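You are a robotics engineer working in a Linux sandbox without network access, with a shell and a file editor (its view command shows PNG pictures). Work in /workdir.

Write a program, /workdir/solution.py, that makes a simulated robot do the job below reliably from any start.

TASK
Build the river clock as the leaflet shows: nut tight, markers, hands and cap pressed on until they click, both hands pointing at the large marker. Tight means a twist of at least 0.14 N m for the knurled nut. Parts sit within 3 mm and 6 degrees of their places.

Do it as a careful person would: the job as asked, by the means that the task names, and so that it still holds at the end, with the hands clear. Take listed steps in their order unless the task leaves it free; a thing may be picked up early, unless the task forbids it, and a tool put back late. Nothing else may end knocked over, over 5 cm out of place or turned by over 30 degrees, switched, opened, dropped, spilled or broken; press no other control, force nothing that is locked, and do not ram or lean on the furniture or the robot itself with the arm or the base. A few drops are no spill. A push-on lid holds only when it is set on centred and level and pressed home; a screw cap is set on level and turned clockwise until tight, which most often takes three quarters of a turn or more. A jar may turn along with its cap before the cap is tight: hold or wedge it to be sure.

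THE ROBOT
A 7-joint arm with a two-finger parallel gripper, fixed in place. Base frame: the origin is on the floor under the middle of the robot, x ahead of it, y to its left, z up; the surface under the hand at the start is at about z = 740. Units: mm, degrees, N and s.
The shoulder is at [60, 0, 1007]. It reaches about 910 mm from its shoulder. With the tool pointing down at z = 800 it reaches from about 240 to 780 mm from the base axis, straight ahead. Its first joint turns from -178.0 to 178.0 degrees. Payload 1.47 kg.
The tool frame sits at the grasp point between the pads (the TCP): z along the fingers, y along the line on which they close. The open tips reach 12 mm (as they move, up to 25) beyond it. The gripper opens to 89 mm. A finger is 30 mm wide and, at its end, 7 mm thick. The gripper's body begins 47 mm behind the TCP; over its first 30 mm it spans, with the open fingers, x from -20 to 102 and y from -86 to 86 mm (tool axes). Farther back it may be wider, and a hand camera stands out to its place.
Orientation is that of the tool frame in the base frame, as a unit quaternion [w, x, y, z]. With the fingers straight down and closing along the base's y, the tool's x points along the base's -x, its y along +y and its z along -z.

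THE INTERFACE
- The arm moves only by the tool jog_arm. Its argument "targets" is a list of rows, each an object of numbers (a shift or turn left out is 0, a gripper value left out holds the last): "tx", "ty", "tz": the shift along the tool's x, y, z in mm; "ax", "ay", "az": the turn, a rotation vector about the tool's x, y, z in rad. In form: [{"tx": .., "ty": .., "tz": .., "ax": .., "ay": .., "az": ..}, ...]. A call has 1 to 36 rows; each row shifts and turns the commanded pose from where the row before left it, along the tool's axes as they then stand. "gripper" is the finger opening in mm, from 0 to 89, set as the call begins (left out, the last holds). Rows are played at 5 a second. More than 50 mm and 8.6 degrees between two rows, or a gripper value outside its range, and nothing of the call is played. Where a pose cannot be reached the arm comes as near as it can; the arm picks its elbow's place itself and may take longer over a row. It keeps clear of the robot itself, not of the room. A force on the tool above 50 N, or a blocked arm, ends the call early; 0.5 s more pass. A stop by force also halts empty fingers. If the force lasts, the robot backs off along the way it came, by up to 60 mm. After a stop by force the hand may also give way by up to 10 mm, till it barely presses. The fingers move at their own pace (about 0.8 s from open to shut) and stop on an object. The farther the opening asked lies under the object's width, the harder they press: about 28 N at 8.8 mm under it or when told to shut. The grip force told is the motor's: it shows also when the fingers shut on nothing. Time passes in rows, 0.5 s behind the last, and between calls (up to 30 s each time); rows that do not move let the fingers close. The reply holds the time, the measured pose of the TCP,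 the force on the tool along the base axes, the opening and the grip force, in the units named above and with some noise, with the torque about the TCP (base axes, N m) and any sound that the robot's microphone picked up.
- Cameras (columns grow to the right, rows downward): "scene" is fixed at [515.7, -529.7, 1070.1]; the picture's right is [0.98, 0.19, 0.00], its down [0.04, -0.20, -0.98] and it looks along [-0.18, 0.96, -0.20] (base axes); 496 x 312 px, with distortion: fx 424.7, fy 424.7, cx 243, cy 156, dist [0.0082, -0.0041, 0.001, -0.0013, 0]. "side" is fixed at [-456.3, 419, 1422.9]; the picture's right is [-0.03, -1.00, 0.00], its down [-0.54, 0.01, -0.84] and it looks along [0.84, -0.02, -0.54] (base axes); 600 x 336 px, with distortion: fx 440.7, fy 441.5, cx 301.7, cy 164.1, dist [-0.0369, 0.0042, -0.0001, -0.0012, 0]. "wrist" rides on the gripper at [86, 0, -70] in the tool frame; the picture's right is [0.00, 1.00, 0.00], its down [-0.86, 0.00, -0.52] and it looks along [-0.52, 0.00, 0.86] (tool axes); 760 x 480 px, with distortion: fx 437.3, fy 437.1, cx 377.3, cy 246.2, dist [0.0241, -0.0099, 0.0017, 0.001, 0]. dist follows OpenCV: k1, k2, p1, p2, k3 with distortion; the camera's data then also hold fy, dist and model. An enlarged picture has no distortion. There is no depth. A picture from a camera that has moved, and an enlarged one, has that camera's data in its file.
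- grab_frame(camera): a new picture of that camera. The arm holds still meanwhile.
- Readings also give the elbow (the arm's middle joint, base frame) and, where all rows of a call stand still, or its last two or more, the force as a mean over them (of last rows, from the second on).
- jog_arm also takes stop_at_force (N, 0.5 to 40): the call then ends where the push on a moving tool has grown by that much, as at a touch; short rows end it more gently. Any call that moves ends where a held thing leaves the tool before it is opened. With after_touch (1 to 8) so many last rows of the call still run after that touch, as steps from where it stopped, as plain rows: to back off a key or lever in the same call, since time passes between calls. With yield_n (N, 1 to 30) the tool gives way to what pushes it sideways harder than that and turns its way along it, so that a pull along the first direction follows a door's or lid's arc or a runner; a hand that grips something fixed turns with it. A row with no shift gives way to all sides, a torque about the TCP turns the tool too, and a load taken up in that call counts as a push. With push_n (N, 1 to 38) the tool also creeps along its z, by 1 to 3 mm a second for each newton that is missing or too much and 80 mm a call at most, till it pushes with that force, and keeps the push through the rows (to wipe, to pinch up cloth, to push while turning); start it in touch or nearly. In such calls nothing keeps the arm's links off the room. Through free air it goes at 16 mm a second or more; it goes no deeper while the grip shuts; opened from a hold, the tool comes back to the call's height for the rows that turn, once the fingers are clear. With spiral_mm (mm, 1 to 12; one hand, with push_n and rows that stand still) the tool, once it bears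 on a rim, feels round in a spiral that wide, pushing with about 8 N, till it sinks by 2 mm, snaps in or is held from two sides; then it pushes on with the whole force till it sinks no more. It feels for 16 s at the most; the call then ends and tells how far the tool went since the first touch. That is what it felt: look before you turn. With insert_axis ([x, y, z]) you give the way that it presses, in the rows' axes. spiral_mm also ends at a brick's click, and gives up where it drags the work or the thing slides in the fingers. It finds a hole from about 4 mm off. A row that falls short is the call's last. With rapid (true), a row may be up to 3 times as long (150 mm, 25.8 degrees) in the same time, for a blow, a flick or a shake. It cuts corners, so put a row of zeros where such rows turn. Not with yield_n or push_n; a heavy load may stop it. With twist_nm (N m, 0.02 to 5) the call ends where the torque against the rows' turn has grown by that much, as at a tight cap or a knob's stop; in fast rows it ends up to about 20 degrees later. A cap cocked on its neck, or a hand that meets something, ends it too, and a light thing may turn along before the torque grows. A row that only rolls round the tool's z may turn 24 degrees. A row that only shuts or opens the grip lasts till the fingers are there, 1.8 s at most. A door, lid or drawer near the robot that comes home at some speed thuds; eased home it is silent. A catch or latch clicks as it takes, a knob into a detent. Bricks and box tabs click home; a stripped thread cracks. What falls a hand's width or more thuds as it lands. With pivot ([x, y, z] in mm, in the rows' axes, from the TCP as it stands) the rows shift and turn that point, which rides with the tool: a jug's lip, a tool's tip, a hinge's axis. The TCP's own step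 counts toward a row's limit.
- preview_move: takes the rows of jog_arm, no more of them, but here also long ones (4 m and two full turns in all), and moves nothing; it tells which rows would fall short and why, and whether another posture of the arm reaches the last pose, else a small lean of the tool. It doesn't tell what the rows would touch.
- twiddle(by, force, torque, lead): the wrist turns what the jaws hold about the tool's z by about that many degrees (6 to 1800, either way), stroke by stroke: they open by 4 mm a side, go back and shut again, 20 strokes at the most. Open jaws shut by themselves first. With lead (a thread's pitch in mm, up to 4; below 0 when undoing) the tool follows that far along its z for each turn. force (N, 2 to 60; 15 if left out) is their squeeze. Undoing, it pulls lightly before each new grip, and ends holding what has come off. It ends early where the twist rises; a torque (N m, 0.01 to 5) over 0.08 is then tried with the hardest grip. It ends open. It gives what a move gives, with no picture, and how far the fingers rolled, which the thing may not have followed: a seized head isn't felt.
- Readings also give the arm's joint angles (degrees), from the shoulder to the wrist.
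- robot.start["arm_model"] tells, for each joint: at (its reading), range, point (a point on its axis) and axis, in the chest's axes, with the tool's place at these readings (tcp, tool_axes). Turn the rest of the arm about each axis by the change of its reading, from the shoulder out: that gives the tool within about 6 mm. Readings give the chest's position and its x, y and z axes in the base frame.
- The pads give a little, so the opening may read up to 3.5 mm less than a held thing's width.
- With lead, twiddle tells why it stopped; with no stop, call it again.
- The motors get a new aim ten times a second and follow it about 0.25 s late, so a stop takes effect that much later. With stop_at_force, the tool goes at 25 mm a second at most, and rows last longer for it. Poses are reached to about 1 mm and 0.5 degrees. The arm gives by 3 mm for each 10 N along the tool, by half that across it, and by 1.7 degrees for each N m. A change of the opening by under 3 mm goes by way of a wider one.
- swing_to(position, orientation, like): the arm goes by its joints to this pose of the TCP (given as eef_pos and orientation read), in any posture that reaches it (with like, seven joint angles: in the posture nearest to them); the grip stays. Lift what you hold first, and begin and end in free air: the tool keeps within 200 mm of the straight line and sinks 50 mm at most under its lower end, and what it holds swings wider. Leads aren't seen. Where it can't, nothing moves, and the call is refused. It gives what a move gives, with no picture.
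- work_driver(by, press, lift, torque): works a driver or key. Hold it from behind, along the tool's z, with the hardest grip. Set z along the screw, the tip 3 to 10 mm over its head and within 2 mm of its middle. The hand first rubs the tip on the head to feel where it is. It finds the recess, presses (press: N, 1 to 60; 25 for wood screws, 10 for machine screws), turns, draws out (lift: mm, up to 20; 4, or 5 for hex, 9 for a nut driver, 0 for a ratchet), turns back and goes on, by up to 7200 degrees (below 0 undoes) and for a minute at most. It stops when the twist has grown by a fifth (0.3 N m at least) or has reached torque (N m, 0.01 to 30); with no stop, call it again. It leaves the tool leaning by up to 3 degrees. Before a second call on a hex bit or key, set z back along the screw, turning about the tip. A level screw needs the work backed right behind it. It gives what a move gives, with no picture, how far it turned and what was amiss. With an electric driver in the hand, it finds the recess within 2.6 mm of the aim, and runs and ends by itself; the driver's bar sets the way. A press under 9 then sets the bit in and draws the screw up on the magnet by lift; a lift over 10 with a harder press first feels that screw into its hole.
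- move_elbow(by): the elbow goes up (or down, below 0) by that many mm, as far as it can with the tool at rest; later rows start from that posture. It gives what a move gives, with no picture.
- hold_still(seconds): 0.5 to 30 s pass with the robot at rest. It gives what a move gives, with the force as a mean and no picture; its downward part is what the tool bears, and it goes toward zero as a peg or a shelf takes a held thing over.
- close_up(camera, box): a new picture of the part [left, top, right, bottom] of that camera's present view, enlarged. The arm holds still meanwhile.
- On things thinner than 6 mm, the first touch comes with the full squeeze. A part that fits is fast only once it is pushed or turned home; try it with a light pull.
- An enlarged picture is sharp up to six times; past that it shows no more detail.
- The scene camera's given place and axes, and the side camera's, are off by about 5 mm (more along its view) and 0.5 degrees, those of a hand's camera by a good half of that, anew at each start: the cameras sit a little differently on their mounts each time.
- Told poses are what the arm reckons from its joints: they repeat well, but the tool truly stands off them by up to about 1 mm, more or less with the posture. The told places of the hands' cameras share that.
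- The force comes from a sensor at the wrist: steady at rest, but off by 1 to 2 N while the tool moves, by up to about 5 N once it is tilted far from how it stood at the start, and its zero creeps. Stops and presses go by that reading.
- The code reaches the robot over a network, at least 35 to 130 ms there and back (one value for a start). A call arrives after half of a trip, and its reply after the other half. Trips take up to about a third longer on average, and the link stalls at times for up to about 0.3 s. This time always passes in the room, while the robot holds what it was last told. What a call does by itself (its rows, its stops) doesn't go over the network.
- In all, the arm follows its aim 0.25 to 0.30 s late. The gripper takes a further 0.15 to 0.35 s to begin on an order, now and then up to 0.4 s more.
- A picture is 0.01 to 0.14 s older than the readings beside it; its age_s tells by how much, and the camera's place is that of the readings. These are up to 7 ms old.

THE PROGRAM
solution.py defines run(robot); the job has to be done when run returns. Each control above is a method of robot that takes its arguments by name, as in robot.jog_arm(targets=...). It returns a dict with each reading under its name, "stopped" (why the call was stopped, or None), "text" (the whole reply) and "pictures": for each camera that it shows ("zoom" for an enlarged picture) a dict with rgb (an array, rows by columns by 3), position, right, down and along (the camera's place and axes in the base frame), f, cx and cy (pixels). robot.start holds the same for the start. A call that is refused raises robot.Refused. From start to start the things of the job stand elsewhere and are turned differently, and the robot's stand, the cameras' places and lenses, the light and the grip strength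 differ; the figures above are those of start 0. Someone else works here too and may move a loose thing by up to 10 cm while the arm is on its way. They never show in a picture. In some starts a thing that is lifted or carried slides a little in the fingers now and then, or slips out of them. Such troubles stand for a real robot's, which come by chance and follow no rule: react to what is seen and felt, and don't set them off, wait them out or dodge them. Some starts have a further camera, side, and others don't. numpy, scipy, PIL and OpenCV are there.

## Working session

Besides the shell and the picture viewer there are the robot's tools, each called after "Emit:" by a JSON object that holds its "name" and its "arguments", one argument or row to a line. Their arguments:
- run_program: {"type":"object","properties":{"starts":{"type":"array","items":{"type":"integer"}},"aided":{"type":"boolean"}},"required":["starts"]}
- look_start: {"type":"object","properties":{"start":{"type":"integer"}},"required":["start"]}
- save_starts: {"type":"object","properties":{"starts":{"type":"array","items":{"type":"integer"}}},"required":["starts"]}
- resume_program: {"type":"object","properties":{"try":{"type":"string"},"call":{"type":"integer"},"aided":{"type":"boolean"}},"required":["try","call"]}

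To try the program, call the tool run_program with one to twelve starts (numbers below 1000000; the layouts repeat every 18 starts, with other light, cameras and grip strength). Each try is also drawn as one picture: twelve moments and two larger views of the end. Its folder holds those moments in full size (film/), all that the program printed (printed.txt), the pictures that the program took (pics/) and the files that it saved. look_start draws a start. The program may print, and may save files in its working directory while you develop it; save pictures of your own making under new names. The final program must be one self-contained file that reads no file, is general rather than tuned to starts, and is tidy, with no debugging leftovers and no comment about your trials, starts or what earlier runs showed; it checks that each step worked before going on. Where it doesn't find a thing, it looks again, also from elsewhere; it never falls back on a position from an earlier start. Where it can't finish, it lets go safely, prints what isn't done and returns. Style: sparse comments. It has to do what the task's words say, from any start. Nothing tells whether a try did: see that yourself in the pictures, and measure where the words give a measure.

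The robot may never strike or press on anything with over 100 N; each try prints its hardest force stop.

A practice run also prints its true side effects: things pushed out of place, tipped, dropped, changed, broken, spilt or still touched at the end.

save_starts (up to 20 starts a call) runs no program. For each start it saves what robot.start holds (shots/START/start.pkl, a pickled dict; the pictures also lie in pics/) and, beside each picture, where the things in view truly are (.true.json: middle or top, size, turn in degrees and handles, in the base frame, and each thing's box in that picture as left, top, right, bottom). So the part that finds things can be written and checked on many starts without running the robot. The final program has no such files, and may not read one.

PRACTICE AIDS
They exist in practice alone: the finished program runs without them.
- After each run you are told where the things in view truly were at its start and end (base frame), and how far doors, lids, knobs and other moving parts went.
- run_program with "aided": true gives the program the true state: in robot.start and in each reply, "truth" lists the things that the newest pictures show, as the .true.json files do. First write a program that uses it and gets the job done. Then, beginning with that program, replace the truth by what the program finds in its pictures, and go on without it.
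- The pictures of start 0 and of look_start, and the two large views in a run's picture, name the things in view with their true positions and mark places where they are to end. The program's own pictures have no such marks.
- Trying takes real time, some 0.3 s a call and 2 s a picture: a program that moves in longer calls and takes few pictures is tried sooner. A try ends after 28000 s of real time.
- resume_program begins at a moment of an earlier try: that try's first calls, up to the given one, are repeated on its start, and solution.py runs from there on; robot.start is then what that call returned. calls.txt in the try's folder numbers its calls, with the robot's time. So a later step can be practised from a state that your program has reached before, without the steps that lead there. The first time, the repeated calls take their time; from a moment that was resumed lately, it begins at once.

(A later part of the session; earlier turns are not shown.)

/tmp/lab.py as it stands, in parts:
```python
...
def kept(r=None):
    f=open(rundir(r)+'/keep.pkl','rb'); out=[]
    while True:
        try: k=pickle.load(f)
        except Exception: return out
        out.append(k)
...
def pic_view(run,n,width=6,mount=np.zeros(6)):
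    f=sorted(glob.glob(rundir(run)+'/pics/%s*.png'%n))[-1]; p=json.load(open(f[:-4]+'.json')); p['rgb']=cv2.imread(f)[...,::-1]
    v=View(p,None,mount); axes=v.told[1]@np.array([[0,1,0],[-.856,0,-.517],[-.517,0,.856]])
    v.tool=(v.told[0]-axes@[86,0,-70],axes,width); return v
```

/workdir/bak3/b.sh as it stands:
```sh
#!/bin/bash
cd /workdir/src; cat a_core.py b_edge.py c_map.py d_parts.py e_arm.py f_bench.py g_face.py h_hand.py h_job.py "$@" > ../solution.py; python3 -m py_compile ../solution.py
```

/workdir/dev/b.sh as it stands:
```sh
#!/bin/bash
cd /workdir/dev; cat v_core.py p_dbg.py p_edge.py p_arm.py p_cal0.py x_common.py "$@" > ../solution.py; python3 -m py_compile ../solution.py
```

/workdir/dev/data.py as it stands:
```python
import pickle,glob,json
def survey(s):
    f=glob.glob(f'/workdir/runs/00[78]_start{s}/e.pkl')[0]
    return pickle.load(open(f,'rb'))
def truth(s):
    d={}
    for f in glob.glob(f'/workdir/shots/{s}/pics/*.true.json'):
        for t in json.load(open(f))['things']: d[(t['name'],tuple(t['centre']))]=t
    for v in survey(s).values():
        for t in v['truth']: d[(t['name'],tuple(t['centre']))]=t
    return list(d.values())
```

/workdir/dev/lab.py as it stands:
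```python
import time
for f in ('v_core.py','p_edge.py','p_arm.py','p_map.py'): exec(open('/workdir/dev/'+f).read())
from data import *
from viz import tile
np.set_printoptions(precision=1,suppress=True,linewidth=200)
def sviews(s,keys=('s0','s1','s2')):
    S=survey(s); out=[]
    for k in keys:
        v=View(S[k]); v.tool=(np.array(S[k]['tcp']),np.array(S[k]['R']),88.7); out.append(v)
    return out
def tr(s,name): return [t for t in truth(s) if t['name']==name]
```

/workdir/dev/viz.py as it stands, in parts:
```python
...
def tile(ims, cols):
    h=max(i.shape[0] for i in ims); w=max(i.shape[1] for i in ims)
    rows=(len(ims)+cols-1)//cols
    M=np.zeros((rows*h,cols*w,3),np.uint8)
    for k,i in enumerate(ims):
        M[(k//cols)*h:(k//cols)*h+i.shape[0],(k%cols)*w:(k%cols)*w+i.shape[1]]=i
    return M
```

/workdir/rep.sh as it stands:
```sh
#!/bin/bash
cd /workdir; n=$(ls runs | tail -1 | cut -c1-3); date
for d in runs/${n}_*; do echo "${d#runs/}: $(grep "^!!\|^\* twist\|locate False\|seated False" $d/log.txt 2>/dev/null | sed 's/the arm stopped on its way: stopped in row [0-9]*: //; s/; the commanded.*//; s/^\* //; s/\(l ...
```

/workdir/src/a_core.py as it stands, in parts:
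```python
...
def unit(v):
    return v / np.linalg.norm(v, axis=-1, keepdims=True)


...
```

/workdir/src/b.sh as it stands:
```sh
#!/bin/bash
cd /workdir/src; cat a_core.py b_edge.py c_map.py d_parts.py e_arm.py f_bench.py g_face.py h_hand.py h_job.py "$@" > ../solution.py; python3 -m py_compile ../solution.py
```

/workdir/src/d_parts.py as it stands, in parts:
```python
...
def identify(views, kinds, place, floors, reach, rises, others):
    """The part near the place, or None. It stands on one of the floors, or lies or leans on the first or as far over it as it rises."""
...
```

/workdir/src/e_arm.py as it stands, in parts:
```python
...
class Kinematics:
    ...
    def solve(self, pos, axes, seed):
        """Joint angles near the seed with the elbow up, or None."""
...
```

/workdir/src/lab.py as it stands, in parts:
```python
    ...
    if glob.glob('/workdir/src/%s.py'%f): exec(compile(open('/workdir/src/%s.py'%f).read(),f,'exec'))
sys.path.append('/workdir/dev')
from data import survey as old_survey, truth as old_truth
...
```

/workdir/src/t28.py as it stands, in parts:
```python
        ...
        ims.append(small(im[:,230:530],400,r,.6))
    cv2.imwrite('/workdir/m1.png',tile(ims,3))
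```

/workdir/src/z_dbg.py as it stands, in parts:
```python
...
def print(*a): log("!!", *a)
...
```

Emit:
{"name": "run_program", "arguments": {
  "starts": [202,203,204,205,206,207,208,209,210,211]
}}

```text
start 202: the program ran to its end; ended at 636 s after 403 calls; force stops 0; side effects: none; picture: runs/053_start202/film.png
truly, at the start (base frame, mm): clock movement middle [742.0, 317.0, 774.0], turned -50.0 degrees; clock face middle [444.0, 517.0, 771.0], turned -29.0 degrees; washer middle [722.0, 70.0, 767.0], turned -135.0 degrees; large hour marker middle [638.0, 154.0, 758.0], turned -135.0 degrees; small hour marker middle [522.0, 150.0, 748.0], turned 9.0 degrees; small hour marker middle [664.0, 1.0, 748.0], turned 164.0 degrees; small hour marker middle [585.0, 62.0, 748.0], turned 106.0 degrees; knurled nut middle [491.0, 228.0, 744.0], turned -123.0 degrees; hour hand middle [758.0, 145.0, 744.0], turned -97.0 degrees; minute hand middle [826.0, 233.0, 744.0], turned -53.0 degrees; center cap middle [673.0, 266.0, 745.0], turned -148.0 degrees
truly, at the end (base frame, mm): clock movement middle [555.0, 385.0, 786.0], turned -45.0 degrees; clock face middle [559.0, 389.0, 777.0], turned -46.0 degrees; washer middle [556.0, 385.0, 785.0], turned -133.0 degrees; large hour marker middle [600.0, 428.0, 785.0], turned -105.0 degrees; small hour marker middle [511.0, 342.0, 785.0], turned 34.0 degrees; small hour marker middle [513.0, 430.0, 785.0], turned -153.0 degrees; small hour marker middle [598.0, 340.0, 785.0], turned 143.0 degrees; knurled nut middle [555.0, 385.0, 790.0], turned -16.0 degrees; hour hand middle [566.0, 395.0, 802.0], turned -47.0 degrees; minute hand middle [571.0, 400.0, 811.0], turned -46.0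 degrees; center cap middle [555.0, 385.0, 820.0], turned -125.0 degrees; drying rest middle [441.0, 512.0, 752.0], turned -41.0 degrees; leaflet middle [749.0, 555.0, 873.0], turned -47.0 degrees; drilled block middle [665.0, 127.0, 753.0], turned -45.0 degrees
The clock is built.

start 203: the program ran to its end; ended at 602 s after 386 calls; force stops 0; side effects: none; picture: runs/053_start203/film.png
truly, at the start (base frame, mm): clock movement middle [533.0, 342.0, 774.0], turned -87.0 degrees; clock face middle [169.0, 555.0, 771.0], turned -71.0 degrees; washer middle [545.0, 105.0, 767.0], turned -135.0 degrees; large hour marker middle [412.0, 265.0, 748.0], turned -46.0 degrees; small hour marker middle [339.0, 160.0, 748.0], turned -45.0 degrees; small hour marker middle [491.0, 39.0, 748.0], turned -63.0 degrees; small hour marker middle [379.0, 143.0, 748.0], turned -68.0 degrees; knurled nut middle [359.0, 221.0, 744.0], turned 28.0 degrees; hour hand middle [575.0, 287.0, 744.0], turned -53.0 degrees; minute hand middle [684.0, 237.0, 744.0], turned -14.0 degrees; center cap middle [491.0, 272.0, 745.0], turned -123.0 degrees; drilled block middle [488.0, 163.0, 753.0], turned -45.0 degrees
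truly, at the end (base frame, mm): clock movement middle [378.0, 420.0, 786.0], turned 45.0 degrees; clock face middle [382.0, 425.0, 777.0], turned -44.0 degrees; washer middle [377.0, 421.0, 785.0], turned -136.0 degrees; large hour marker middle [421.0, 466.0, 785.0], turned -98.0 degrees; small hour marker middle [423.0, 378.0, 785.0], turned -29.0 degrees; small hour marker middle [333.0, 463.0, 785.0], turned -21.0 degrees; small hour marker middle [335.0, 376.0, 785.0], turned -46.0 degrees; knurled nut middle [378.0, 420.0, 790.0], turned 138.0 degrees; hour hand middle [388.0, 431.0, 802.0], turned -44.0 degrees; minute hand middle [393.0, 436.0, 811.0], turned -44.0 degrees; center cap middle [378.0, 420.0, 820.0], turned -110.0 degrees; leaflet middle [562.0, 540.0, 873.0], turned -45.0 degrees; drying rest middle [164.0, 553.0, 752.0], turned -83.0 degrees; drilled block middle [488.0, 163.0, 753.0], turned -45.0 degrees
The clock is built.

start 204: the program ran to its end; ended at 670 s after 407 calls; force stops 0; side effects: none; picture: runs/053_start204/film.png
truly, at the start (base frame, mm): clock movement middle [532.0, 261.0, 774.0], turned 167.0 degrees; clock face middle [196.0, 541.0, 771.0], turned -55.0 degrees; washer middle [545.0, 35.0, 767.0], turned -135.0 degrees; large hour marker middle [374.0, 110.0, 748.0], turned 80.0 degrees; small hour marker middle [296.0, 236.0, 748.0], turned 80.0 degrees; small hour marker middle [545.0, 108.0, 748.0], turned 166.0 degrees; small hour marker middle [403.0, 38.0, 748.0], turned 25.0 degrees; knurled nut middle [463.0, 229.0, 744.0], turned -131.0 degrees; hour hand middle [592.0, 186.0, 744.0], turned -36.0 degrees; minute hand middle [628.0, 121.0, 744.0], turned -18.0 degrees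; center cap middle [486.0, 173.0, 745.0], turned -70.0 degrees; drilled block middle [488.0, 92.0, 753.0], turned -45.0 degrees; leaflet middle [608.0, 436.0, 873.0], turned -51.0 degrees
truly, at the end (base frame, mm): clock movement middle [379.0, 350.0, 786.0], turned -135.0 degrees; clock face middle [383.0, 353.0, 777.0], turned -44.0 degrees; washer middle [379.0, 350.0, 785.0], turned -131.0 degrees; large hour marker middle [423.0, 394.0, 785.0], turned 107.0 degrees; small hour marker middle [424.0, 306.0, 785.0], turned -105.0 degrees; small hour marker middle [336.0, 305.0, 785.0], turned -161.0 degrees; small hour marker middle [335.0, 393.0, 785.0], turned 64.0 degrees; knurled nut middle [379.0, 350.0, 790.0], turned -18.0 degrees; hour hand middle [390.0, 361.0, 802.0], turned -44.0 degrees; minute hand middle [395.0, 366.0, 811.0], turned -44.0 degrees; center cap middle [379.0, 350.0, 820.0], turned -47.0 degrees; leaflet middle [608.0, 436.0, 873.0], turned -51.0 degrees; drying rest middle [192.0, 538.0, 752.0], turned -67.0 degrees; drilled block middle [488.0, 92.0, 753.0], turned -45.0 degrees
marker at 3: the fingers missed the small marker
The clock is built.

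start 205: the program ran to its end; ended at 693 s after 436 calls; force stops 0; side effects: none; picture: runs/053_start205/film.png
truly, at the start (base frame, mm): clock movement middle [707.0, 228.0, 774.0], turned -159.0 degrees; clock face middle [260.0, 363.0, 771.0], turned -25.0 degrees; washer middle [533.0, -4.0, 767.0], turned -150.0 degrees; large hour marker middle [618.0, 170.0, 748.0], turned -28.0 degrees; small hour marker middle [548.0, 134.0, 748.0], turned 63.0 degrees; small hour marker middle [620.0, 90.0, 748.0], turned -125.0 degrees; small hour marker middle [698.0, 134.0, 748.0], turned 123.0 degrees; knurled nut middle [608.0, 253.0, 744.0], turned 7.0 degrees; hour hand middle [774.0, 335.0, 744.0], turned 0.0 degrees; minute hand middle [686.0, 59.0, 744.0], turned -23.0 degrees; center cap middle [634.0, 133.0, 745.0], turned -32.0 degrees; drilled block middle [493.0, 67.0, 753.0], turned -60.0 degrees
truly, at the end (base frame, mm): clock movement middle [485.0, 315.0, 786.0], turned -135.0 degrees; clock face middle [489.0, 319.0, 777.0], turned -44.0 degrees; washer middle [485.0, 315.0, 785.0], turned -134.0 degrees; large hour marker middle [528.0, 359.0, 785.0], turned 2.0 degrees; small hour marker middle [442.0, 271.0, 785.0], turned 93.0 degrees; small hour marker middle [530.0, 272.0, 785.0], turned -88.0 degrees; small hour marker middle [441.0, 358.0, 785.0], turned 157.0 degrees; knurled nut middle [485.0, 315.0, 790.0], turned 100.0 degrees; hour hand middle [496.0, 326.0, 802.0], turned -43.0 degrees; minute hand middle [501.0, 331.0, 811.0], turned -44.0 degrees; center cap middle [485.0, 315.0, 820.0], turned -11.0 degrees; leaflet middle [616.0, 544.0, 873.0], turned -46.0 degrees; drying rest middle [258.0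, 358.0, 752.0], turned -37.0 degrees; drilled block middle [493.0, 67.0, 753.0], turned -60.0 degrees
minute hand: the arm stopped on its way: stopped in row 11: the held thing left the tool; the commanded pose is now the measured one
minute hand: the fingers missed the minute hand
The clock is built.

start 206: the program ran to its end; ended at 678 s after 411 calls; force stops 0; side effects: none; picture: runs/053_start206/film.png
truly, at the start (base frame, mm): clock movement middle [531.0, 315.0, 774.0], turned 10.0 degrees; clock face middle [125.0, 541.0, 771.0], turned -54.0 degrees; washer middle [510.0, 70.0, 767.0], turned -135.0 degrees; large hour marker middle [426.0, 154.0, 758.0], turned -135.0 degrees; small hour marker middle [277.0, 280.0, 748.0], turned 121.0 degrees; small hour marker middle [540.0, 227.0, 748.0], turned 116.0 degrees; small hour marker middle [385.0, 148.0, 748.0], turned 144.0 degrees; knurled nut middle [428.0, 265.0, 744.0], turned -34.0 degrees; hour hand middle [698.0, 330.0, 744.0], turned 5.0 degrees; minute hand middle [640.0, 294.0, 744.0], turned -16.0 degrees; center cap middle [316.0, 177.0, 745.0], turned -78.0 degrees; drilled block middle [453.0, 127.0, 753.0], turned -45.0 degrees
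truly, at the end (base frame, mm): clock movement middle [343.0, 385.0, 786.0], turned 44.0 degrees; clock face middle [347.0, 389.0, 777.0], turned -45.0 degrees; washer middle [342.0, 385.0, 785.0], turned -136.0 degrees; large hour marker middle [387.0, 429.0, 785.0], turned -113.0 degrees; small hour marker middle [387.0, 341.0, 785.0], turned 114.0 degrees; small hour marker middle [299.0, 429.0, 785.0], turned 136.0 degrees; small hour marker middle [299.0, 341.0, 785.0], turned 141.0 degrees; knurled nut middle [343.0, 385.0, 790.0], turned 78.0 degrees; hour hand middle [353.0, 396.0, 802.0], turned -45.0 degrees; minute hand middle [358.0, 401.0, 811.0], turned -45.0 degrees; center cap middle [343.0, 385.0, 820.0], turned -52.0 degrees; leaflet middle [518.0, 580.0, 873.0], turned -46.0 degrees; drying rest middle [120.0, 538.0, 752.0], turned -66.0 degrees; drilled block middle [453.0, 127.0, 753.0], turned -45.0 degrees
The clock is built.

start 207: the program ran to its end; ended at 735 s after 443 calls; force stops 0; side effects: none; picture: runs/053_start207/film.png
truly, at the start (base frame, mm): clock movement middle [690.0, 62.0, 774.0], turned -78.0 degrees; clock face middle [221.0, 460.0, 771.0], turned -47.0 degrees; washer middle [502.0, 57.0, 767.0], turned -140.0 degrees; large hour marker middle [475.0, 180.0, 748.0], turned -128.0 degrees; small hour marker middle [390.0, 56.0, 748.0], turned 145.0 degrees; small hour marker middle [557.0, 32.0, 748.0], turned -66.0 degrees; small hour marker middle [527.0, -24.0, 748.0], turned -13.0 degrees; knurled nut middle [466.0, 225.0, 744.0], turned -175.0 degrees; hour hand middle [562.0, 242.0, 744.0], turned 110.0 degrees; minute hand middle [656.0, 213.0, 744.0], turned 4.0 degrees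; center cap middle [497.0, 182.0, 745.0], turned -138.0 degrees; leaflet middle [599.0, 477.0, 873.0], turned -47.0 degrees; drilled block middle [450.0, 118.0, 753.0], turned -50.0 degrees; drying rest middle [217.0, 456.0, 752.0], turned -59.0 degrees
truly, at the end (base frame, mm): clock movement middle [378.0, 349.0, 786.0], turned -45.0 degrees; clock face middle [382.0, 353.0, 777.0], turned -44.0 degrees; washer middle [378.0, 349.0, 785.0], turned -136.0 degrees; large hour marker middle [422.0, 393.0, 785.0], turned 92.0 degrees; small hour marker middle [335.0, 305.0, 785.0], turned -179.0 degrees; small hour marker middle [423.0, 306.0, 785.0], turned -25.0 degrees; small hour marker middle [334.0, 393.0, 785.0], turned 36.0 degrees; knurled nut middle [378.0, 349.0, 790.0], turned -55.0 degrees; hour hand middle [389.0, 360.0, 802.0], turned -44.0 degrees; minute hand middle [394.0, 365.0, 811.0], turned -45.0 degrees; center cap middle [378.0, 349.0, 820.0], turned -115.0 degrees; leaflet middle [599.0, 477.0, 873.0], turned -47.0 degrees; drying rest middle [217.0, 456.0, 752.0], turned -59.0 degrees; drilled block middle [450.0, 118.0, 753.0], turned -50.0 degrees
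marker at 12: the fingers missed the large marker
marker at 12: the fingers missed the large marker
The clock is built.

start 208: the program ran to its end; ended at 663 s after 415 calls; force stops 0; side effects: none; picture: runs/053_start208/film.png
truly, at the start (base frame, mm): clock movement middle [434.0, 197.0, 774.0], turned 126.0 degrees; clock face middle [348.0, 566.0, 771.0], turned -60.0 degrees; washer middle [653.0, 49.0, 767.0], turned -139.0 degrees; large hour marker middle [645.0, 168.0, 748.0], turned -2.0 degrees; small hour marker middle [460.0, 126.0, 748.0], turned 139.0 degrees; small hour marker middle [732.0, 113.0, 748.0], turned 110.0 degrees; small hour marker middle [557.0, 80.0, 748.0], turned -132.0 degrees; knurled nut middle [608.0, 196.0, 744.0], turned 152.0 degrees; hour hand middle [687.0, 199.0, 744.0], turned -79.0 degrees; minute hand middle [835.0, 172.0, 744.0], turned -26.0 degrees; center cap middle [715.0, 272.0, 745.0], turned 26.0 degrees; drying rest middle [343.0, 563.0, 752.0], turned -72.0 degrees
truly, at the end (base frame, mm): clock movement middle [520.0, 350.0, 786.0], turned 135.0 degrees; clock face middle [524.0, 355.0, 777.0], turned -42.0 degrees; washer middle [520.0, 351.0, 785.0], turned -136.0 degrees; large hour marker middle [562.0, 397.0, 785.0], turned 30.0 degrees; small hour marker middle [478.0, 305.0, 785.0], turned 169.0 degrees; small hour marker middle [566.0, 309.0, 785.0], turned 148.0 degrees; small hour marker middle [474.0, 393.0, 785.0], turned -94.0 degrees; knurled nut middle [520.0, 350.0, 790.0], turned -90.0 degrees; hour hand middle [530.0, 361.0, 802.0], turned -42.0 degrees; minute hand middle [534.0, 367.0, 811.0], turned -42.0 degrees; center cap middle [520.0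, 350.0, 820.0], turned 49.0 degrees; leaflet middle [699.0, 527.0, 873.0], turned -47.0 degrees; drilled block middle [600.0, 110.0, 753.0], turned -49.0 degrees; drying rest middle [343.0, 563.0, 752.0], turned -72.0 degrees
The clock is built.

start 209: the program ran to its end; ended at 641 s after 385 calls; force stops 0; side effects: none; picture: runs/053_start209/film.png
truly, at the start (base frame, mm): clock movement middle [643.0, 101.0, 774.0], turned 128.0 degrees; clock face middle [278.0, 497.0, 771.0], turned -27.0 degrees; washer middle [600.0, 44.0, 767.0], turned -136.0 degrees; large hour marker middle [447.0, 82.0, 748.0], turned -163.0 degrees; small hour marker middle [455.0, 198.0, 748.0], turned 98.0 degrees; small hour marker middle [585.0, -10.0, 748.0], turned -163.0 degrees; small hour marker middle [517.0, 41.0, 748.0], turned 18.0 degrees; knurled nut middle [555.0, 241.0, 744.0], turned -118.0 degrees; hour hand middle [628.0, 253.0, 744.0], turned 24.0 degrees; minute hand middle [759.0, 242.0, 744.0], turned -52.0 degrees; center cap middle [542.0, 302.0, 745.0], turned 145.0 degrees; drilled block middle [543.0, 102.0, 753.0], turned -46.0 degrees
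truly, at the end (base frame, mm): clock movement middle [413.0, 385.0, 786.0], turned 134.0 degrees; clock face middle [418.0, 389.0, 777.0], turned -44.0 degrees; washer middle [414.0, 385.0, 785.0], turned -137.0 degrees; large hour marker middle [456.0, 430.0, 785.0], turned 172.0 degrees; small hour marker middle [459.0, 343.0, 785.0], turned 119.0 degrees; small hour marker middle [369.0, 428.0, 785.0], turned -108.0 degrees; small hour marker middle [371.0, 341.0, 785.0], turned 59.0 degrees; knurled nut middle [413.0, 385.0, 790.0], turned 1.0 degrees; hour hand middle [424.0, 396.0, 802.0], turned -43.0 degrees; minute hand middle [428.0, 401.0, 811.0], turned -44.0 degrees; center cap middle [413.0, 385.0, 820.0], turned 158.0 degrees; leaflet middle [547.0, 563.0, 873.0], turned -40.0 degrees; drying rest middle [275.0, 492.0, 752.0], turned -39.0 degrees; drilled block middle [543.0, 102.0, 753.0], turned -46.0 degrees
The clock is built.

start 210: the program ran to its end; ended at 690 s after 424 calls; force stops 0; side effects: none; picture: runs/053_start210/film.png
truly, at the start (base frame, mm): clock movement middle [627.0, 208.0, 774.0], turned -35.0 degrees; clock face middle [234.0, 389.0, 771.0], turned -23.0 degrees; washer middle [616.0, 35.0, 767.0], turned -135.0 degrees; large hour marker middle [421.0, 139.0, 748.0], turned 139.0 degrees; small hour marker middle [578.0, 153.0, 748.0], turned -155.0 degrees; small hour marker middle [528.0, 4.0, 748.0], turned 161.0 degrees; small hour marker middle [693.0, -8.0, 748.0], turned -109.0 degrees; knurled nut middle [446.0, 182.0, 744.0], turned 53.0 degrees; hour hand middle [684.0, 169.0, 744.0], turned -56.0 degrees; minute hand middle [727.0, 231.0, 744.0], turned 1.0 degrees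; center cap middle [620.0, 121.0, 745.0], turned 10.0 degrees; drilled block middle [559.0, 92.0, 753.0], turned -45.0 degrees
truly, at the end (base frame, mm): clock movement middle [450.0, 350.0, 786.0], turned -45.0 degrees; clock face middle [454.0, 354.0, 777.0], turned -46.0 degrees; washer middle [450.0, 350.0, 785.0], turned -136.0 degrees; large hour marker middle [495.0, 394.0, 785.0], turned 162.0 degrees; small hour marker middle [493.0, 306.0, 785.0], turned -127.0 degrees; small hour marker middle [407.0, 395.0, 785.0], turned -156.0 degrees; small hour marker middle [406.0, 308.0, 785.0], turned -63.0 degrees; knurled nut middle [450.0, 350.0, 790.0], turned 158.0 degrees; hour hand middle [461.0, 360.0, 802.0], turned -47.0 degrees; minute hand middle [466.0, 365.0, 811.0], turned -46.0 degrees; center cap middle [450.0, 350.0, 820.0], turned 42.0 degrees; leaflet middle [622.0, 511.0, 873.0], turned -38.0 degrees; drying rest middle [231.0, 384.0, 752.0], turned -35.0 degrees; drilled block middle [559.0, 92.0, 753.0], turned -45.0 degrees
The clock is built.

start 211: the program ran to its end; ended at 656 s after 411 calls; force stops 0; side effects: none; picture: runs/053_start211/film.png
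truly, at the start (base frame, mm): clock movement middle [785.0, 99.0, 774.0], turned -24.0 degrees; clock face middle [227.0, 562.0, 771.0], turned -10.0 degrees; washer middle [598.0, 105.0, 767.0], turned -138.0 degrees; large hour marker middle [606.0, 290.0, 748.0], turned 17.0 degrees; small hour marker middle [515.0, 283.0, 748.0], turned 141.0 degrees; small hour marker middle [593.0, 199.0, 748.0], turned -62.0 degrees; small hour marker middle [506.0, 108.0, 748.0], turned 97.0 degrees; knurled nut middle [548.0, 313.0, 744.0], turned -139.0 degrees; hour hand middle [572.0, 243.0, 744.0], turned -60.0 degrees; minute hand middle [682.0, 140.0, 744.0], turned -62.0 degrees; center cap middle [611.0, 335.0, 745.0], turned 150.0 degrees; drying rest middle [226.0, 556.0, 752.0], turned -22.0 degrees
truly, at the end (base frame, mm): clock movement middle [449.0, 420.0, 786.0], turned 45.0 degrees; clock face middle [453.0, 424.0, 777.0], turned -46.0 degrees; washer middle [449.0, 420.0, 785.0], turned -135.0 degrees; large hour marker middle [494.0, 464.0, 785.0], turned 33.0 degrees; small hour marker middle [492.0, 376.0, 785.0], turned 153.0 degrees; small hour marker middle [405.0, 377.0, 785.0], turned -38.0 degrees; small hour marker middle [406.0, 465.0, 785.0], turned 128.0 degrees; knurled nut middle [449.0, 420.0, 790.0], turned -29.0 degrees; hour hand middle [460.0, 431.0, 802.0], turned -47.0 degrees; minute hand middle [465.0, 436.0, 811.0], turned -46.0 degrees; center cap middle [449.0, 420.0, 820.0], turned -112.0 degrees; leaflet middle [594.0, 595.0, 873.0], turned -46.0 degrees; drying rest middle [226.0, 556.0, 752.0], turned -22.0 degrees; drilled block middle [544.0, 165.0, 753.0], turned -48.0 degrees
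cap: the arm stopped on its way: stopped in row 12: the held thing left the tool; the commanded pose is now the measured one
The clock is built.
```

```bash
cd /workdir; cp solution.py solution_053.py; ls runs/053_start207 | head; ls runs/053_start207/pics | wc -l; head -5 runs/053_start207/calls.txt | cut -c1-250; grep -n "" runs/053_start207/calls.txt | sed -n 280,350p | cut -c1-170
```

```text
calls.txt
film
film.png
pics
printed.txt
solution.py
240
1 0.1 s grab_frame
2 0.9 s jog_arm
3 4.6 s swing_to
4 4.7 s grab_frame
5 8.7 s jog_arm
280:280 458.9 s jog_arm
281:281 461.7 s jog_arm
282:282 463.2 s jog_arm
283:283 465.4 s jog_arm
284:284 466.7 s jog_arm
285:285 468.8 s jog_arm
286:286 471.8 s jog_arm
287:287 473.3 s jog_arm
288:288 473.4 s close_up
289:289 476.3 s jog_arm
290:290 476.4 s close_up
291:291 478.8 s jog_arm
292:292 480.4 s jog_arm
293:293 481.6 s jog_arm
294:294 482.9 s jog_arm
295:295 484.3 s jog_arm
296:296 488.6 s jog_arm
297:297 488.7 s grab_frame
298:298 491.2 s jog_arm
299:299 491.3 s grab_frame
300:300 493.7 s jog_arm
301:301 493.8 s grab_frame
302:302 503.8 s jog_arm
303:303 503.9 s grab_frame
304:304 506.6 s jog_arm
305:305 506.6 s close_up
306:306 509.5 s jog_arm
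307:307 509.6 s close_up
308:308 512.0 s jog_arm
309:309 513.7 s jog_arm
310:310 514.9 s jog_arm
311:311 516.4 s jog_arm
312:312 517.8 s jog_arm
313:313 521.7 s jog_arm
314:314 521.8 s grab_frame
315:315 524.3 s jog_arm
316:316 524.4 s grab_frame
317:317 526.9 s jog_arm
318:318 527.0 s grab_frame
319:319 536.3 s jog_arm
320:320 536.4 s grab_frame
321:321 539.1 s jog_arm
322:322 539.2 s close_up
323:323 542.1 s jog_arm
324:324 542.1 s close_up
325:325 546.0 s jog_arm
326:326 547.6 s jog_arm
327:327 549.0 s jog_arm
328:328 549.1 s close_up
329:329 550.3 s jog_arm
330:330 553.3 s jog_arm
331:331 558.3 s jog_arm
332:332 559.8 s jog_arm
333:333 562.1 s jog_arm
334:334 563.4 s jog_arm
335:335 564.6 s jog_arm
336:336 567.7 s jog_arm
337:337 569.2 s jog_arm
338:338 570.3 s jog_arm
339:339 572.5 s swing_to
340:340 573.8 s jog_arm
341:341 573.9 s close_up
342:342 576.7 s jog_arm
343:343 576.8 s close_up
344:344 579.2 s jog_arm
345:345 580.7 s jog_arm
346:346 582.0 s jog_arm
347:347 582.0 s close_up
348:348 583.2 s jog_arm
349:349 585.9 s jog_arm
350:350 585.9 s close_up
```

View /workdir/runs/053_start207/film.png

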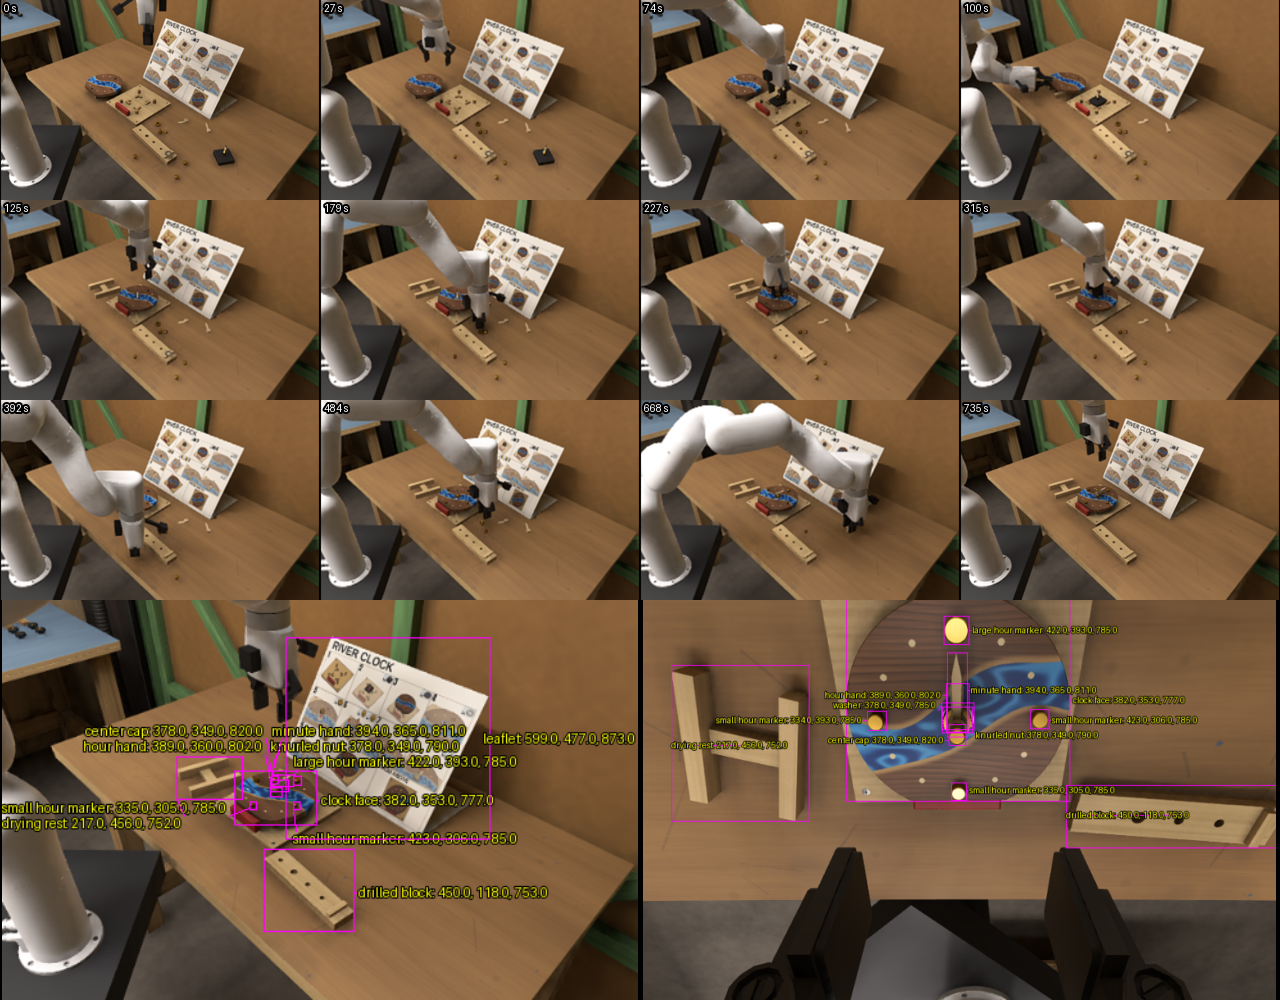

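```bash
cd /workdir/src; ls ../runs/053_start207/pics | grep png | tr '\n' ' ' | cut -c1-2200
```

```text
000_scene.png 000_side.png 000_wrist.png 001_wrist.png 004_wrist.png 007_wrist.png 009_wrist.png 012_wrist.png 015_wrist.png 017_wrist.png 020_wrist.png 022_wrist.png 025_zoom.png 027_zoom.png 030_zoom.png 032_zoom.png 038_zoom.png 042_zoom.png 049_zoom.png 052_zoom.png 054_wrist.png 060_wrist.png 072_wrist.png 073_zoom.png 074_zoom.png 075_zoom.png 088_wrist.png 090_zoom.png 092_zoom.png 095_zoom.png 097_zoom.png 102_zoom.png 105_zoom.png 115_zoom.png 117_zoom.png 119_zoom.png 122_zoom.png 124_zoom.png 126_zoom.png 131_zoom.png 134_zoom.png 226_zoom.png 228_zoom.png 230_wrist.png 233_wrist.png 235_zoom.png 237_zoom.png 239_zoom.png 241_zoom.png 243_zoom.png 246_zoom.png 250_zoom.png 253_zoom.png 261_zoom.png 263_zoom.png 265_wrist.png 267_zoom.png 269_zoom.png 273_zoom.png 277_zoom.png 283_zoom.png 285_zoom.png 287_wrist.png 290_zoom.png 292_zoom.png 296_zoom.png 299_zoom.png 306_zoom.png 308_zoom.png 310_wrist.png 312_zoom.png 314_zoom.png 318_zoom.png 329_zoom.png 331_zoom.png 339_wrist.png 341_wrist.png 343_wrist.png 345_wrist.png 347_zoom.png 349_zoom.png 357_wrist.png 359_wrist.png 361_wrist.png 363_wrist.png 366_zoom.png 368_zoom.png 372_zoom.png 386_zoom.png 388_zoom.png 392_zoom.png 395_zoom.png 402_zoom.png 405_zoom.png 407_wrist.png 409_zoom.png 411_zoom.png 413_zoom.png 415_zoom.png 419_zoom.png 423_zoom.png 429_zoom.png 431_zoom.png 433_wrist.png 435_zoom.png 437_zoom.png 439_zoom.png 441_zoom.png 446_zoom.png 449_zoom.png 456_zoom.png 458_zoom.png 460_zoom.png 462_zoom.png 464_zoom.png 466_zoom.png 471_zoom.png 474_zoom.png 487_zoom.png 489_zoom.png 
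```

```bash
cd /workdir/src; cat > pv.py <<'E'
import sys,glob,cv2,numpy as np
sys.path.append('/workdir/dev')
from viz import tile
run=sys.argv[1]; cols=int(sys.argv[2]); w=int(sys.argv[3]); ims=[]
for n in sys.argv[4:]:
    f=sorted(glob.glob('/workdir/runs/%s/pics/%s_*.png'%(run,n.zfill(3))))[-1]
    im=cv2.imread(f); im=(255*(im/255.)**.7).astype(np.uint8); im=cv2.resize(im,(w,int(w*im.shape[0]/im.shape[1])),interpolation=cv2.INTER_AREA); cv2.putText(im,n,(4,14),0,.5,(0,255,255),1); ims.append(im)
cv2.imwrite('/workdir/m1.png',tile(ims,cols))
E
python3 pv.py 053_start207 4 400 312 314 318 329 331 347 349 366 368 372 386 388
```

```text
(no output)
```

View /workdir/m1.png

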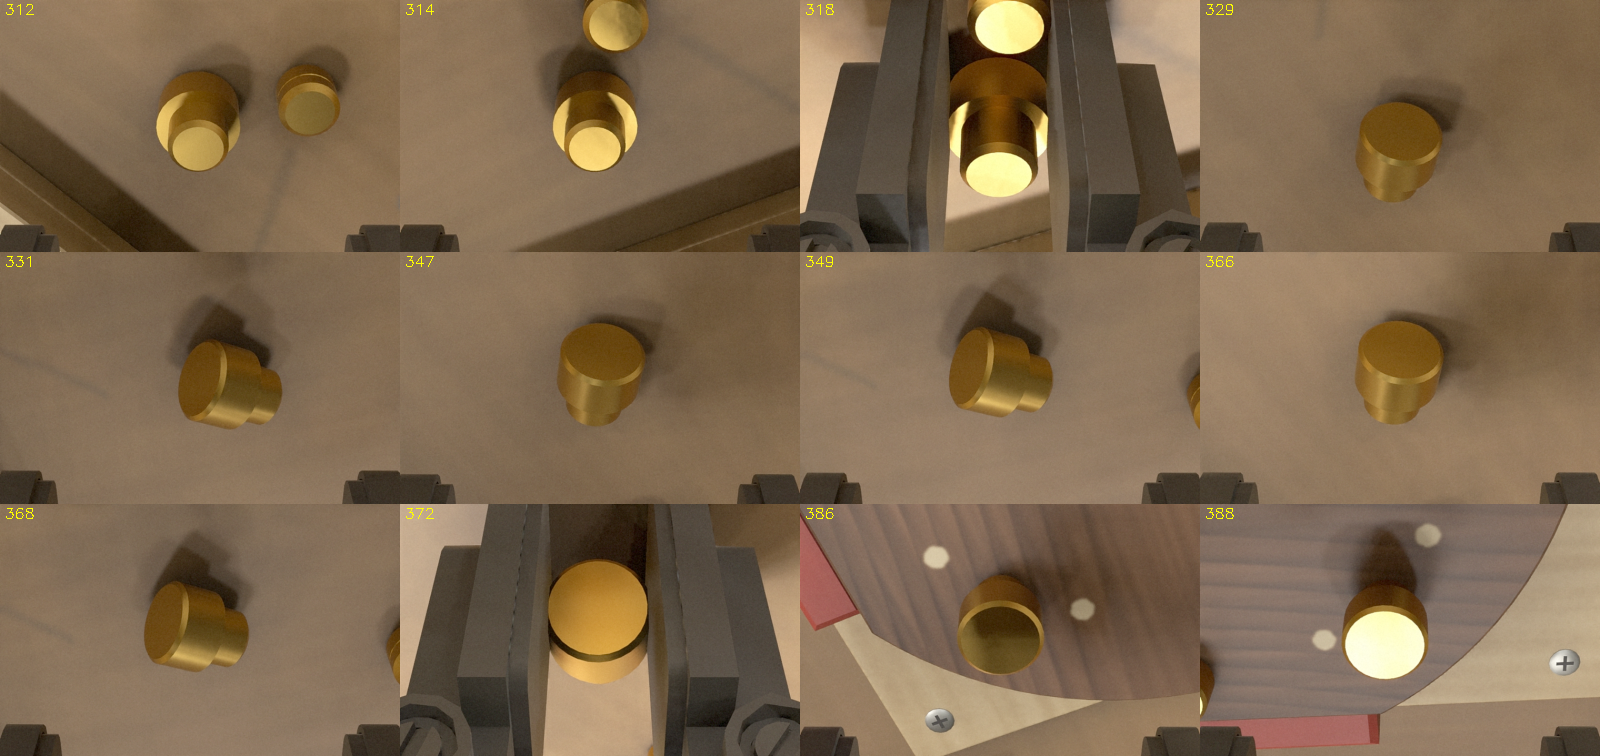

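```bash
cd /workdir/src; ./b.sh z_dbg.py
```

```text
(no output)
```

Emit:
{"name": "run_program", "arguments": {
  "starts": [204,205,207],
  "aided": true
}}

```text
start 204: the program ran to its end; ended at 757 s after 437 calls; force stops 0; side effects: none; picture: runs/054_start204/film.png
truly, at the start (base frame, mm): clock movement middle [532.0, 261.0, 774.0], turned 167.0 degrees; clock face middle [196.0, 541.0, 771.0], turned -55.0 degrees; washer middle [545.0, 35.0, 767.0], turned -135.0 degrees; large hour marker middle [374.0, 110.0, 748.0], turned 80.0 degrees; small hour marker middle [296.0, 236.0, 748.0], turned 80.0 degrees; small hour marker middle [545.0, 108.0, 748.0], turned 166.0 degrees; small hour marker middle [403.0, 38.0, 748.0], turned 25.0 degrees; knurled nut middle [463.0, 229.0, 744.0], turned -131.0 degrees; hour hand middle [592.0, 186.0, 744.0], turned -36.0 degrees; minute hand middle [628.0, 121.0, 744.0], turned -18.0 degrees; center cap middle [486.0, 173.0, 745.0], turned -70.0 degrees; drilled block middle [488.0, 92.0, 753.0], turned -45.0 degrees; leaflet middle [608.0, 436.0, 873.0], turned -51.0 degrees
truly, at the end (base frame, mm): clock movement middle [379.0, 349.0, 786.0], turned -135.0 degrees; clock face middle [383.0, 353.0, 777.0], turned -46.0 degrees; washer middle [379.0, 349.0, 785.0], turned -113.0 degrees; large hour marker middle [424.0, 392.0, 785.0], turned 105.0 degrees; small hour marker middle [422.0, 305.0, 785.0], turned 78.0 degrees; small hour marker middle [335.0, 306.0, 785.0], turned -163.0 degrees; small hour marker middle [336.0, 394.0, 785.0], turned 47.0 degrees; knurled nut middle [379.0, 349.0, 790.0], turned -19.0 degrees; hour hand middle [389.0, 360.0, 802.0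], turned -46.0 degrees; minute hand middle [394.0, 365.0, 811.0], turned -46.0 degrees; center cap middle [379.0, 349.0, 820.0], turned -47.0 degrees; leaflet middle [608.0, 436.0, 873.0], turned -51.0 degrees; drying rest middle [192.0, 538.0, 752.0], turned -67.0 degrees; drilled block middle [488.0, 92.0, 753.0], turned -45.0 degrees

start 205: the program ran to its end; ended at 616 s after 393 calls; force stops 0; side effects: none; picture: runs/054_start205/film.png
truly, at the start (base frame, mm): clock movement middle [707.0, 228.0, 774.0], turned -159.0 degrees; clock face middle [260.0, 363.0, 771.0], turned -25.0 degrees; washer middle [533.0, -4.0, 767.0], turned -150.0 degrees; large hour marker middle [618.0, 170.0, 748.0], turned -28.0 degrees; small hour marker middle [548.0, 134.0, 748.0], turned 63.0 degrees; small hour marker middle [620.0, 90.0, 748.0], turned -125.0 degrees; small hour marker middle [698.0, 134.0, 748.0], turned 123.0 degrees; knurled nut middle [608.0, 253.0, 744.0], turned 7.0 degrees; hour hand middle [774.0, 335.0, 744.0], turned 0.0 degrees; minute hand middle [686.0, 59.0, 744.0], turned -23.0 degrees; center cap middle [634.0, 133.0, 745.0], turned -32.0 degrees; drilled block middle [493.0, 67.0, 753.0], turned -60.0 degrees
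truly, at the end (base frame, mm): clock movement middle [484.0, 314.0, 786.0], turned -135.0 degrees; clock face middle [489.0, 318.0, 777.0], turned -46.0 degrees; washer middle [484.0, 314.0, 785.0], turned -137.0 degrees; large hour marker middle [529.0, 357.0, 785.0], turned 16.0 degrees; small hour marker middle [440.0, 270.0, 785.0], turned 92.0 degrees; small hour marker middle [528.0, 270.0, 785.0], turned -90.0 degrees; small hour marker middle [441.0, 358.0, 785.0], turned 155.0 degrees; knurled nut middle [484.0, 314.0, 790.0], turned -179.0 degrees; hour hand middle [495.0, 325.0, 802.0], turned -46.0 degrees; minute hand middle [500.0, 329.0, 811.0], turned -45.0 degrees; center cap middle [484.0, 314.0, 820.0], turned 0.0 degrees; leaflet middle [616.0, 544.0, 873.0], turned -46.0 degrees; drying rest middle [258.0, 358.0, 752.0], turned -37.0 degrees; drilled block middle [493.0, 67.0, 753.0], turned -60.0 degrees

start 207: the program ran to its end; ended at 661 s after 404 calls; force stops 0; side effects: none; picture: runs/054_start207/film.png
truly, at the start (base frame, mm): clock movement middle [690.0, 62.0, 774.0], turned -78.0 degrees; clock face middle [221.0, 460.0, 771.0], turned -47.0 degrees; washer middle [502.0, 57.0, 767.0], turned -140.0 degrees; large hour marker middle [475.0, 180.0, 748.0], turned -128.0 degrees; small hour marker middle [390.0, 56.0, 748.0], turned 145.0 degrees; small hour marker middle [557.0, 32.0, 748.0], turned -66.0 degrees; small hour marker middle [527.0, -24.0, 748.0], turned -13.0 degrees; knurled nut middle [466.0, 225.0, 744.0], turned -175.0 degrees; hour hand middle [562.0, 242.0, 744.0], turned 110.0 degrees; minute hand middle [656.0, 213.0, 744.0], turned 4.0 degrees; center cap middle [497.0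, 182.0, 745.0], turned -138.0 degrees; leaflet middle [599.0, 477.0, 873.0], turned -47.0 degrees; drilled block middle [450.0, 118.0, 753.0], turned -50.0 degrees; drying rest middle [217.0, 456.0, 752.0], turned -59.0 degrees
truly, at the end (base frame, mm): clock movement middle [379.0, 350.0, 786.0], turned -45.0 degrees; clock face middle [383.0, 354.0, 777.0], turned -45.0 degrees; washer middle [379.0, 350.0, 785.0], turned -135.0 degrees; large hour marker middle [423.0, 394.0, 785.0], turned 91.0 degrees; small hour marker middle [335.0, 306.0, 785.0], turned -179.0 degrees; small hour marker middle [423.0, 306.0, 785.0], turned -25.0 degrees; small hour marker middle [335.0, 394.0, 785.0], turned 35.0 degrees; knurled nut middle [379.0, 350.0, 790.0], turned -62.0 degrees; hour hand middle [390.0, 360.0, 802.0], turned -45.0 degrees; minute hand middle [394.0, 365.0, 811.0], turned -45.0 degrees; center cap middle [379.0, 350.0, 820.0], turned -115.0 degrees; leaflet middle [599.0, 477.0, 873.0], turned -47.0 degrees; drying rest middle [217.0, 456.0, 752.0], turned -59.0 degrees; drilled block middle [450.0, 118.0, 753.0], turned -50.0 degrees
```

```bash
cd /workdir; ./rep.sh
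```

```text
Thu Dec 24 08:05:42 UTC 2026
054_start204: !! washer: the washer does not lie on the face|twist 0.200|!! hour hand: the held thing left the tool|locate False hour hand |!! The clock is built.| 
054_start205: twist 0.190|!! The clock is built.| 
054_start207: twist 0.230|!! The clock is built.| 
```

```bash
cd /workdir/src; grep "mount" ../runs/054_start207/log.txt | head -2; grep -n "locate\|took\|hold" ../runs/054_start207/log.txt | sed -n 12,40p | cut -c1-200; cat > t30.py <<'E'
from lab import *
K=kept('054_start207'); mount=K[-1]['mount']
for pair in (('329','331'),('347','349'),('366','368')):
    V=[pic_view('053_start207',n,40,mount) for n in pair]
    # centre: intersect centre rays
    A=np.zeros((3,3));b=np.zeros(3)
    for v in V:
        d=v.axes@np.array([(v.size[0]/2-v.c[0])/v.f[0],(v.size[1]/2-v.c[1])/v.f[1],1]); d=unit(d); M=np.eye(3)-np.outer(d,d); A+=M; b+=M@v.pos
    p=np.linalg.solve(A,b)
    _refine=refine
    def refine(views,thing,at_rest):
        s=_refine(views,thing,at_rest); print('   ',thing.kind,at_rest,thing.middle,thing.axes[:,2].round(2),'%.2f'%s); return s
    t=identify(V,['large marker','cap'],p,[740.],12,np.arange(0,13,3),[])
    refine=_refine
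    print(pair,p,t.kind,t.middle,t.axes[:,2].round(2), t.lies, t.leans)
E
python3 t30.py
```

```text
* face True 216.28,456.42,763.98 -47.36 [8, 8, 8, 8] TRUE-est 0.7,-0.2,0.0 yaw -47.0 tilt 0 mount 0.105,2.833,0.111,0.047,-0.131,-0.002
 #168 290 roll<seat_nut 378.2,351.2,813.0 y79.4,-0.0 d 0.7,-0.0,0.3 F 0.9,0.2,0.0 T -0.01,0.05,-0.02 w 21.2 28 j 48,14,-0,127,0,39,-32 stopped in row 6: the torque grew by the amount asked; the commanded pose is now the measured one
115:* hold nut 0.4,0.0,27.4 slide,turn 2.3,0.0 TRUE-est -0.6,0.0,-0.2 yaw -40.0 tilt 0
208:* locate True large marker 474.5,179.9,756.5 180.0 axis 0.0,0.0,-1.0 TRUE-est 0.5,0.1,-16.5 yaw -128.0 tilt 180
211:* locate True cap 496.8,181.8,741.4 0.0 axis 0.0,0.0,1.0 TRUE-est 0.2,0.2,-1.4 yaw -138.0 tilt 0
214:* locate True small marker 557.7,31.9,740.9 0.0 axis 0.0,0.0,1.0 TRUE-est -0.7,0.1,-0.9 yaw -66.0 tilt 0
218:* hold small marker -0.1,0.0,34.3 slide,turn -0.0,0.0 TRUE-est 0.3,-0.5,-0.9 yaw -66.0 tilt 0
220:* took small marker 557.7,31.9,775.6 yaw 4 lean 0 w 12/25
222:* hold small marker -0.1,0.0,34.3 slide,turn 0.7,0.0 TRUE-est -0.2,-0.4,-1.0 yaw -26.0 tilt 0
235:* locate True small marker 390.8,55.9,741.4 0.0 axis 0.0,0.0,1.0 TRUE-est -0.8,0.1,-1.4 yaw 145.0 tilt 0
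239:* hold small marker 0.0,-0.1,34.4 slide,turn 0.1,0.0 TRUE-est -0.9,-0.7,-1.4 yaw 145.0 tilt 1
241:* took small marker 390.8,55.9,776.0 yaw 10 lean 0 w 12/25
243:* hold small marker 0.0,-0.1,34.4 slide,turn -0.6,0.0 TRUE-est -0.5,-1.2,-1.6 yaw 179.0 tilt 1
256:* locate True small marker 527.1,-23.9,740.9 0.0 axis 0.0,0.0,1.0 TRUE-est -0.1,-0.1,-0.9 yaw -13.0 tilt 0
260:* hold small marker -0.7,0.0,34.2 slide,turn 0.5,0.0 TRUE-est -0.1,-0.8,-0.9 yaw -13.0 tilt 1
262:* took small marker 527.1,-23.9,775.5 yaw -3 lean 0 w 12/25
264:* hold small marker -0.7,0.0,34.2 slide,turn 0.3,0.0 TRUE-est 0.2,-0.6,-0.8 yaw 34.0 tilt 1
277:* locate True large marker 474.8,179.9,757.3 180.0 axis 0.0,0.0,-1.0 TRUE-est 0.2,0.1,-17.3 yaw -128.0 tilt 180
281:* hold large marker -11.2,-0.0,10.5 slide,turn 1.0,0.0 TRUE-est 0.2,0.2,-17.3 yaw -128.0 tilt 180
283:* took large marker 485.7,181.5,768.0 yaw 8 lean 0 w 16/29
294:* locate True large marker 554.2,167.8,748.6 65.2 axis 0.2,1.0,0.0 TRUE-est 1.8,8.2,-11.6 yaw -10.0 tilt 90
298:* hold large marker -24.0,-0.0,18.6 slide,turn 0.9,0.0 TRUE-est 1.8,8.2,-11.6 yaw -10.0 tilt 90
300:* took large marker 558.4,190.9,767.2 yaw 80 lean 0 w 16/29
310:* locate True large marker 377.4,284.4,784.8 0.0 axis 0.0,0.0,1.0 TRUE-est 0.6,-0.4,-0.8 yaw 88.0 tilt 0
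314:* hold large marker -0.1,-0.0,34.8 slide,turn 3.0,0.0 TRUE-est 0.7,-0.6,-0.8 yaw 88.0 tilt 0
316:* took large marker 377.4,284.4,819.5 yaw 42 lean 0 w 16/29
318:* hold large marker -0.1,-0.0,34.8 slide,turn 0.7,0.0 TRUE-est 0.4,-0.8,-0.6 yaw 90.0 tilt 0
334:* locate True hour hand 576.3,247.4,740.2 -159.7 axis 0.0,0.0,1.0 TRUE-est -0.2,-0.3,-0.2 yaw 110.0 tilt 0
338:* hold hour hand -0.6,0.0,28.7 slide,turn -0.1,-0.3 TRUE-est -0.6,-0.7,-0.2 yaw 110.0 tilt 0
340:* took hour hand 576.3,247.4,768.9 yaw -227 lean 0 w 16/29
342:* hold hour hand -0.6,0.0,28.7 slide,turn 1.0,-0.6 TRUE-est 1.2,-0.7,-0.6 yaw -46.0 tilt 1
('329', '331') [480.7 235.2 749.6] large marker [481.1 227.8 748.6] [0.  0.9 0.3] True False
('347', '349') [481.9 228.6 750.5] large marker [481.8 227.7 748.9] [-0.   0.9  0.3] True False
('366', '368') [481.9 228.1 749.5] large marker [481.1 227.9 748.6] [0.  0.9 0.3] True False
```

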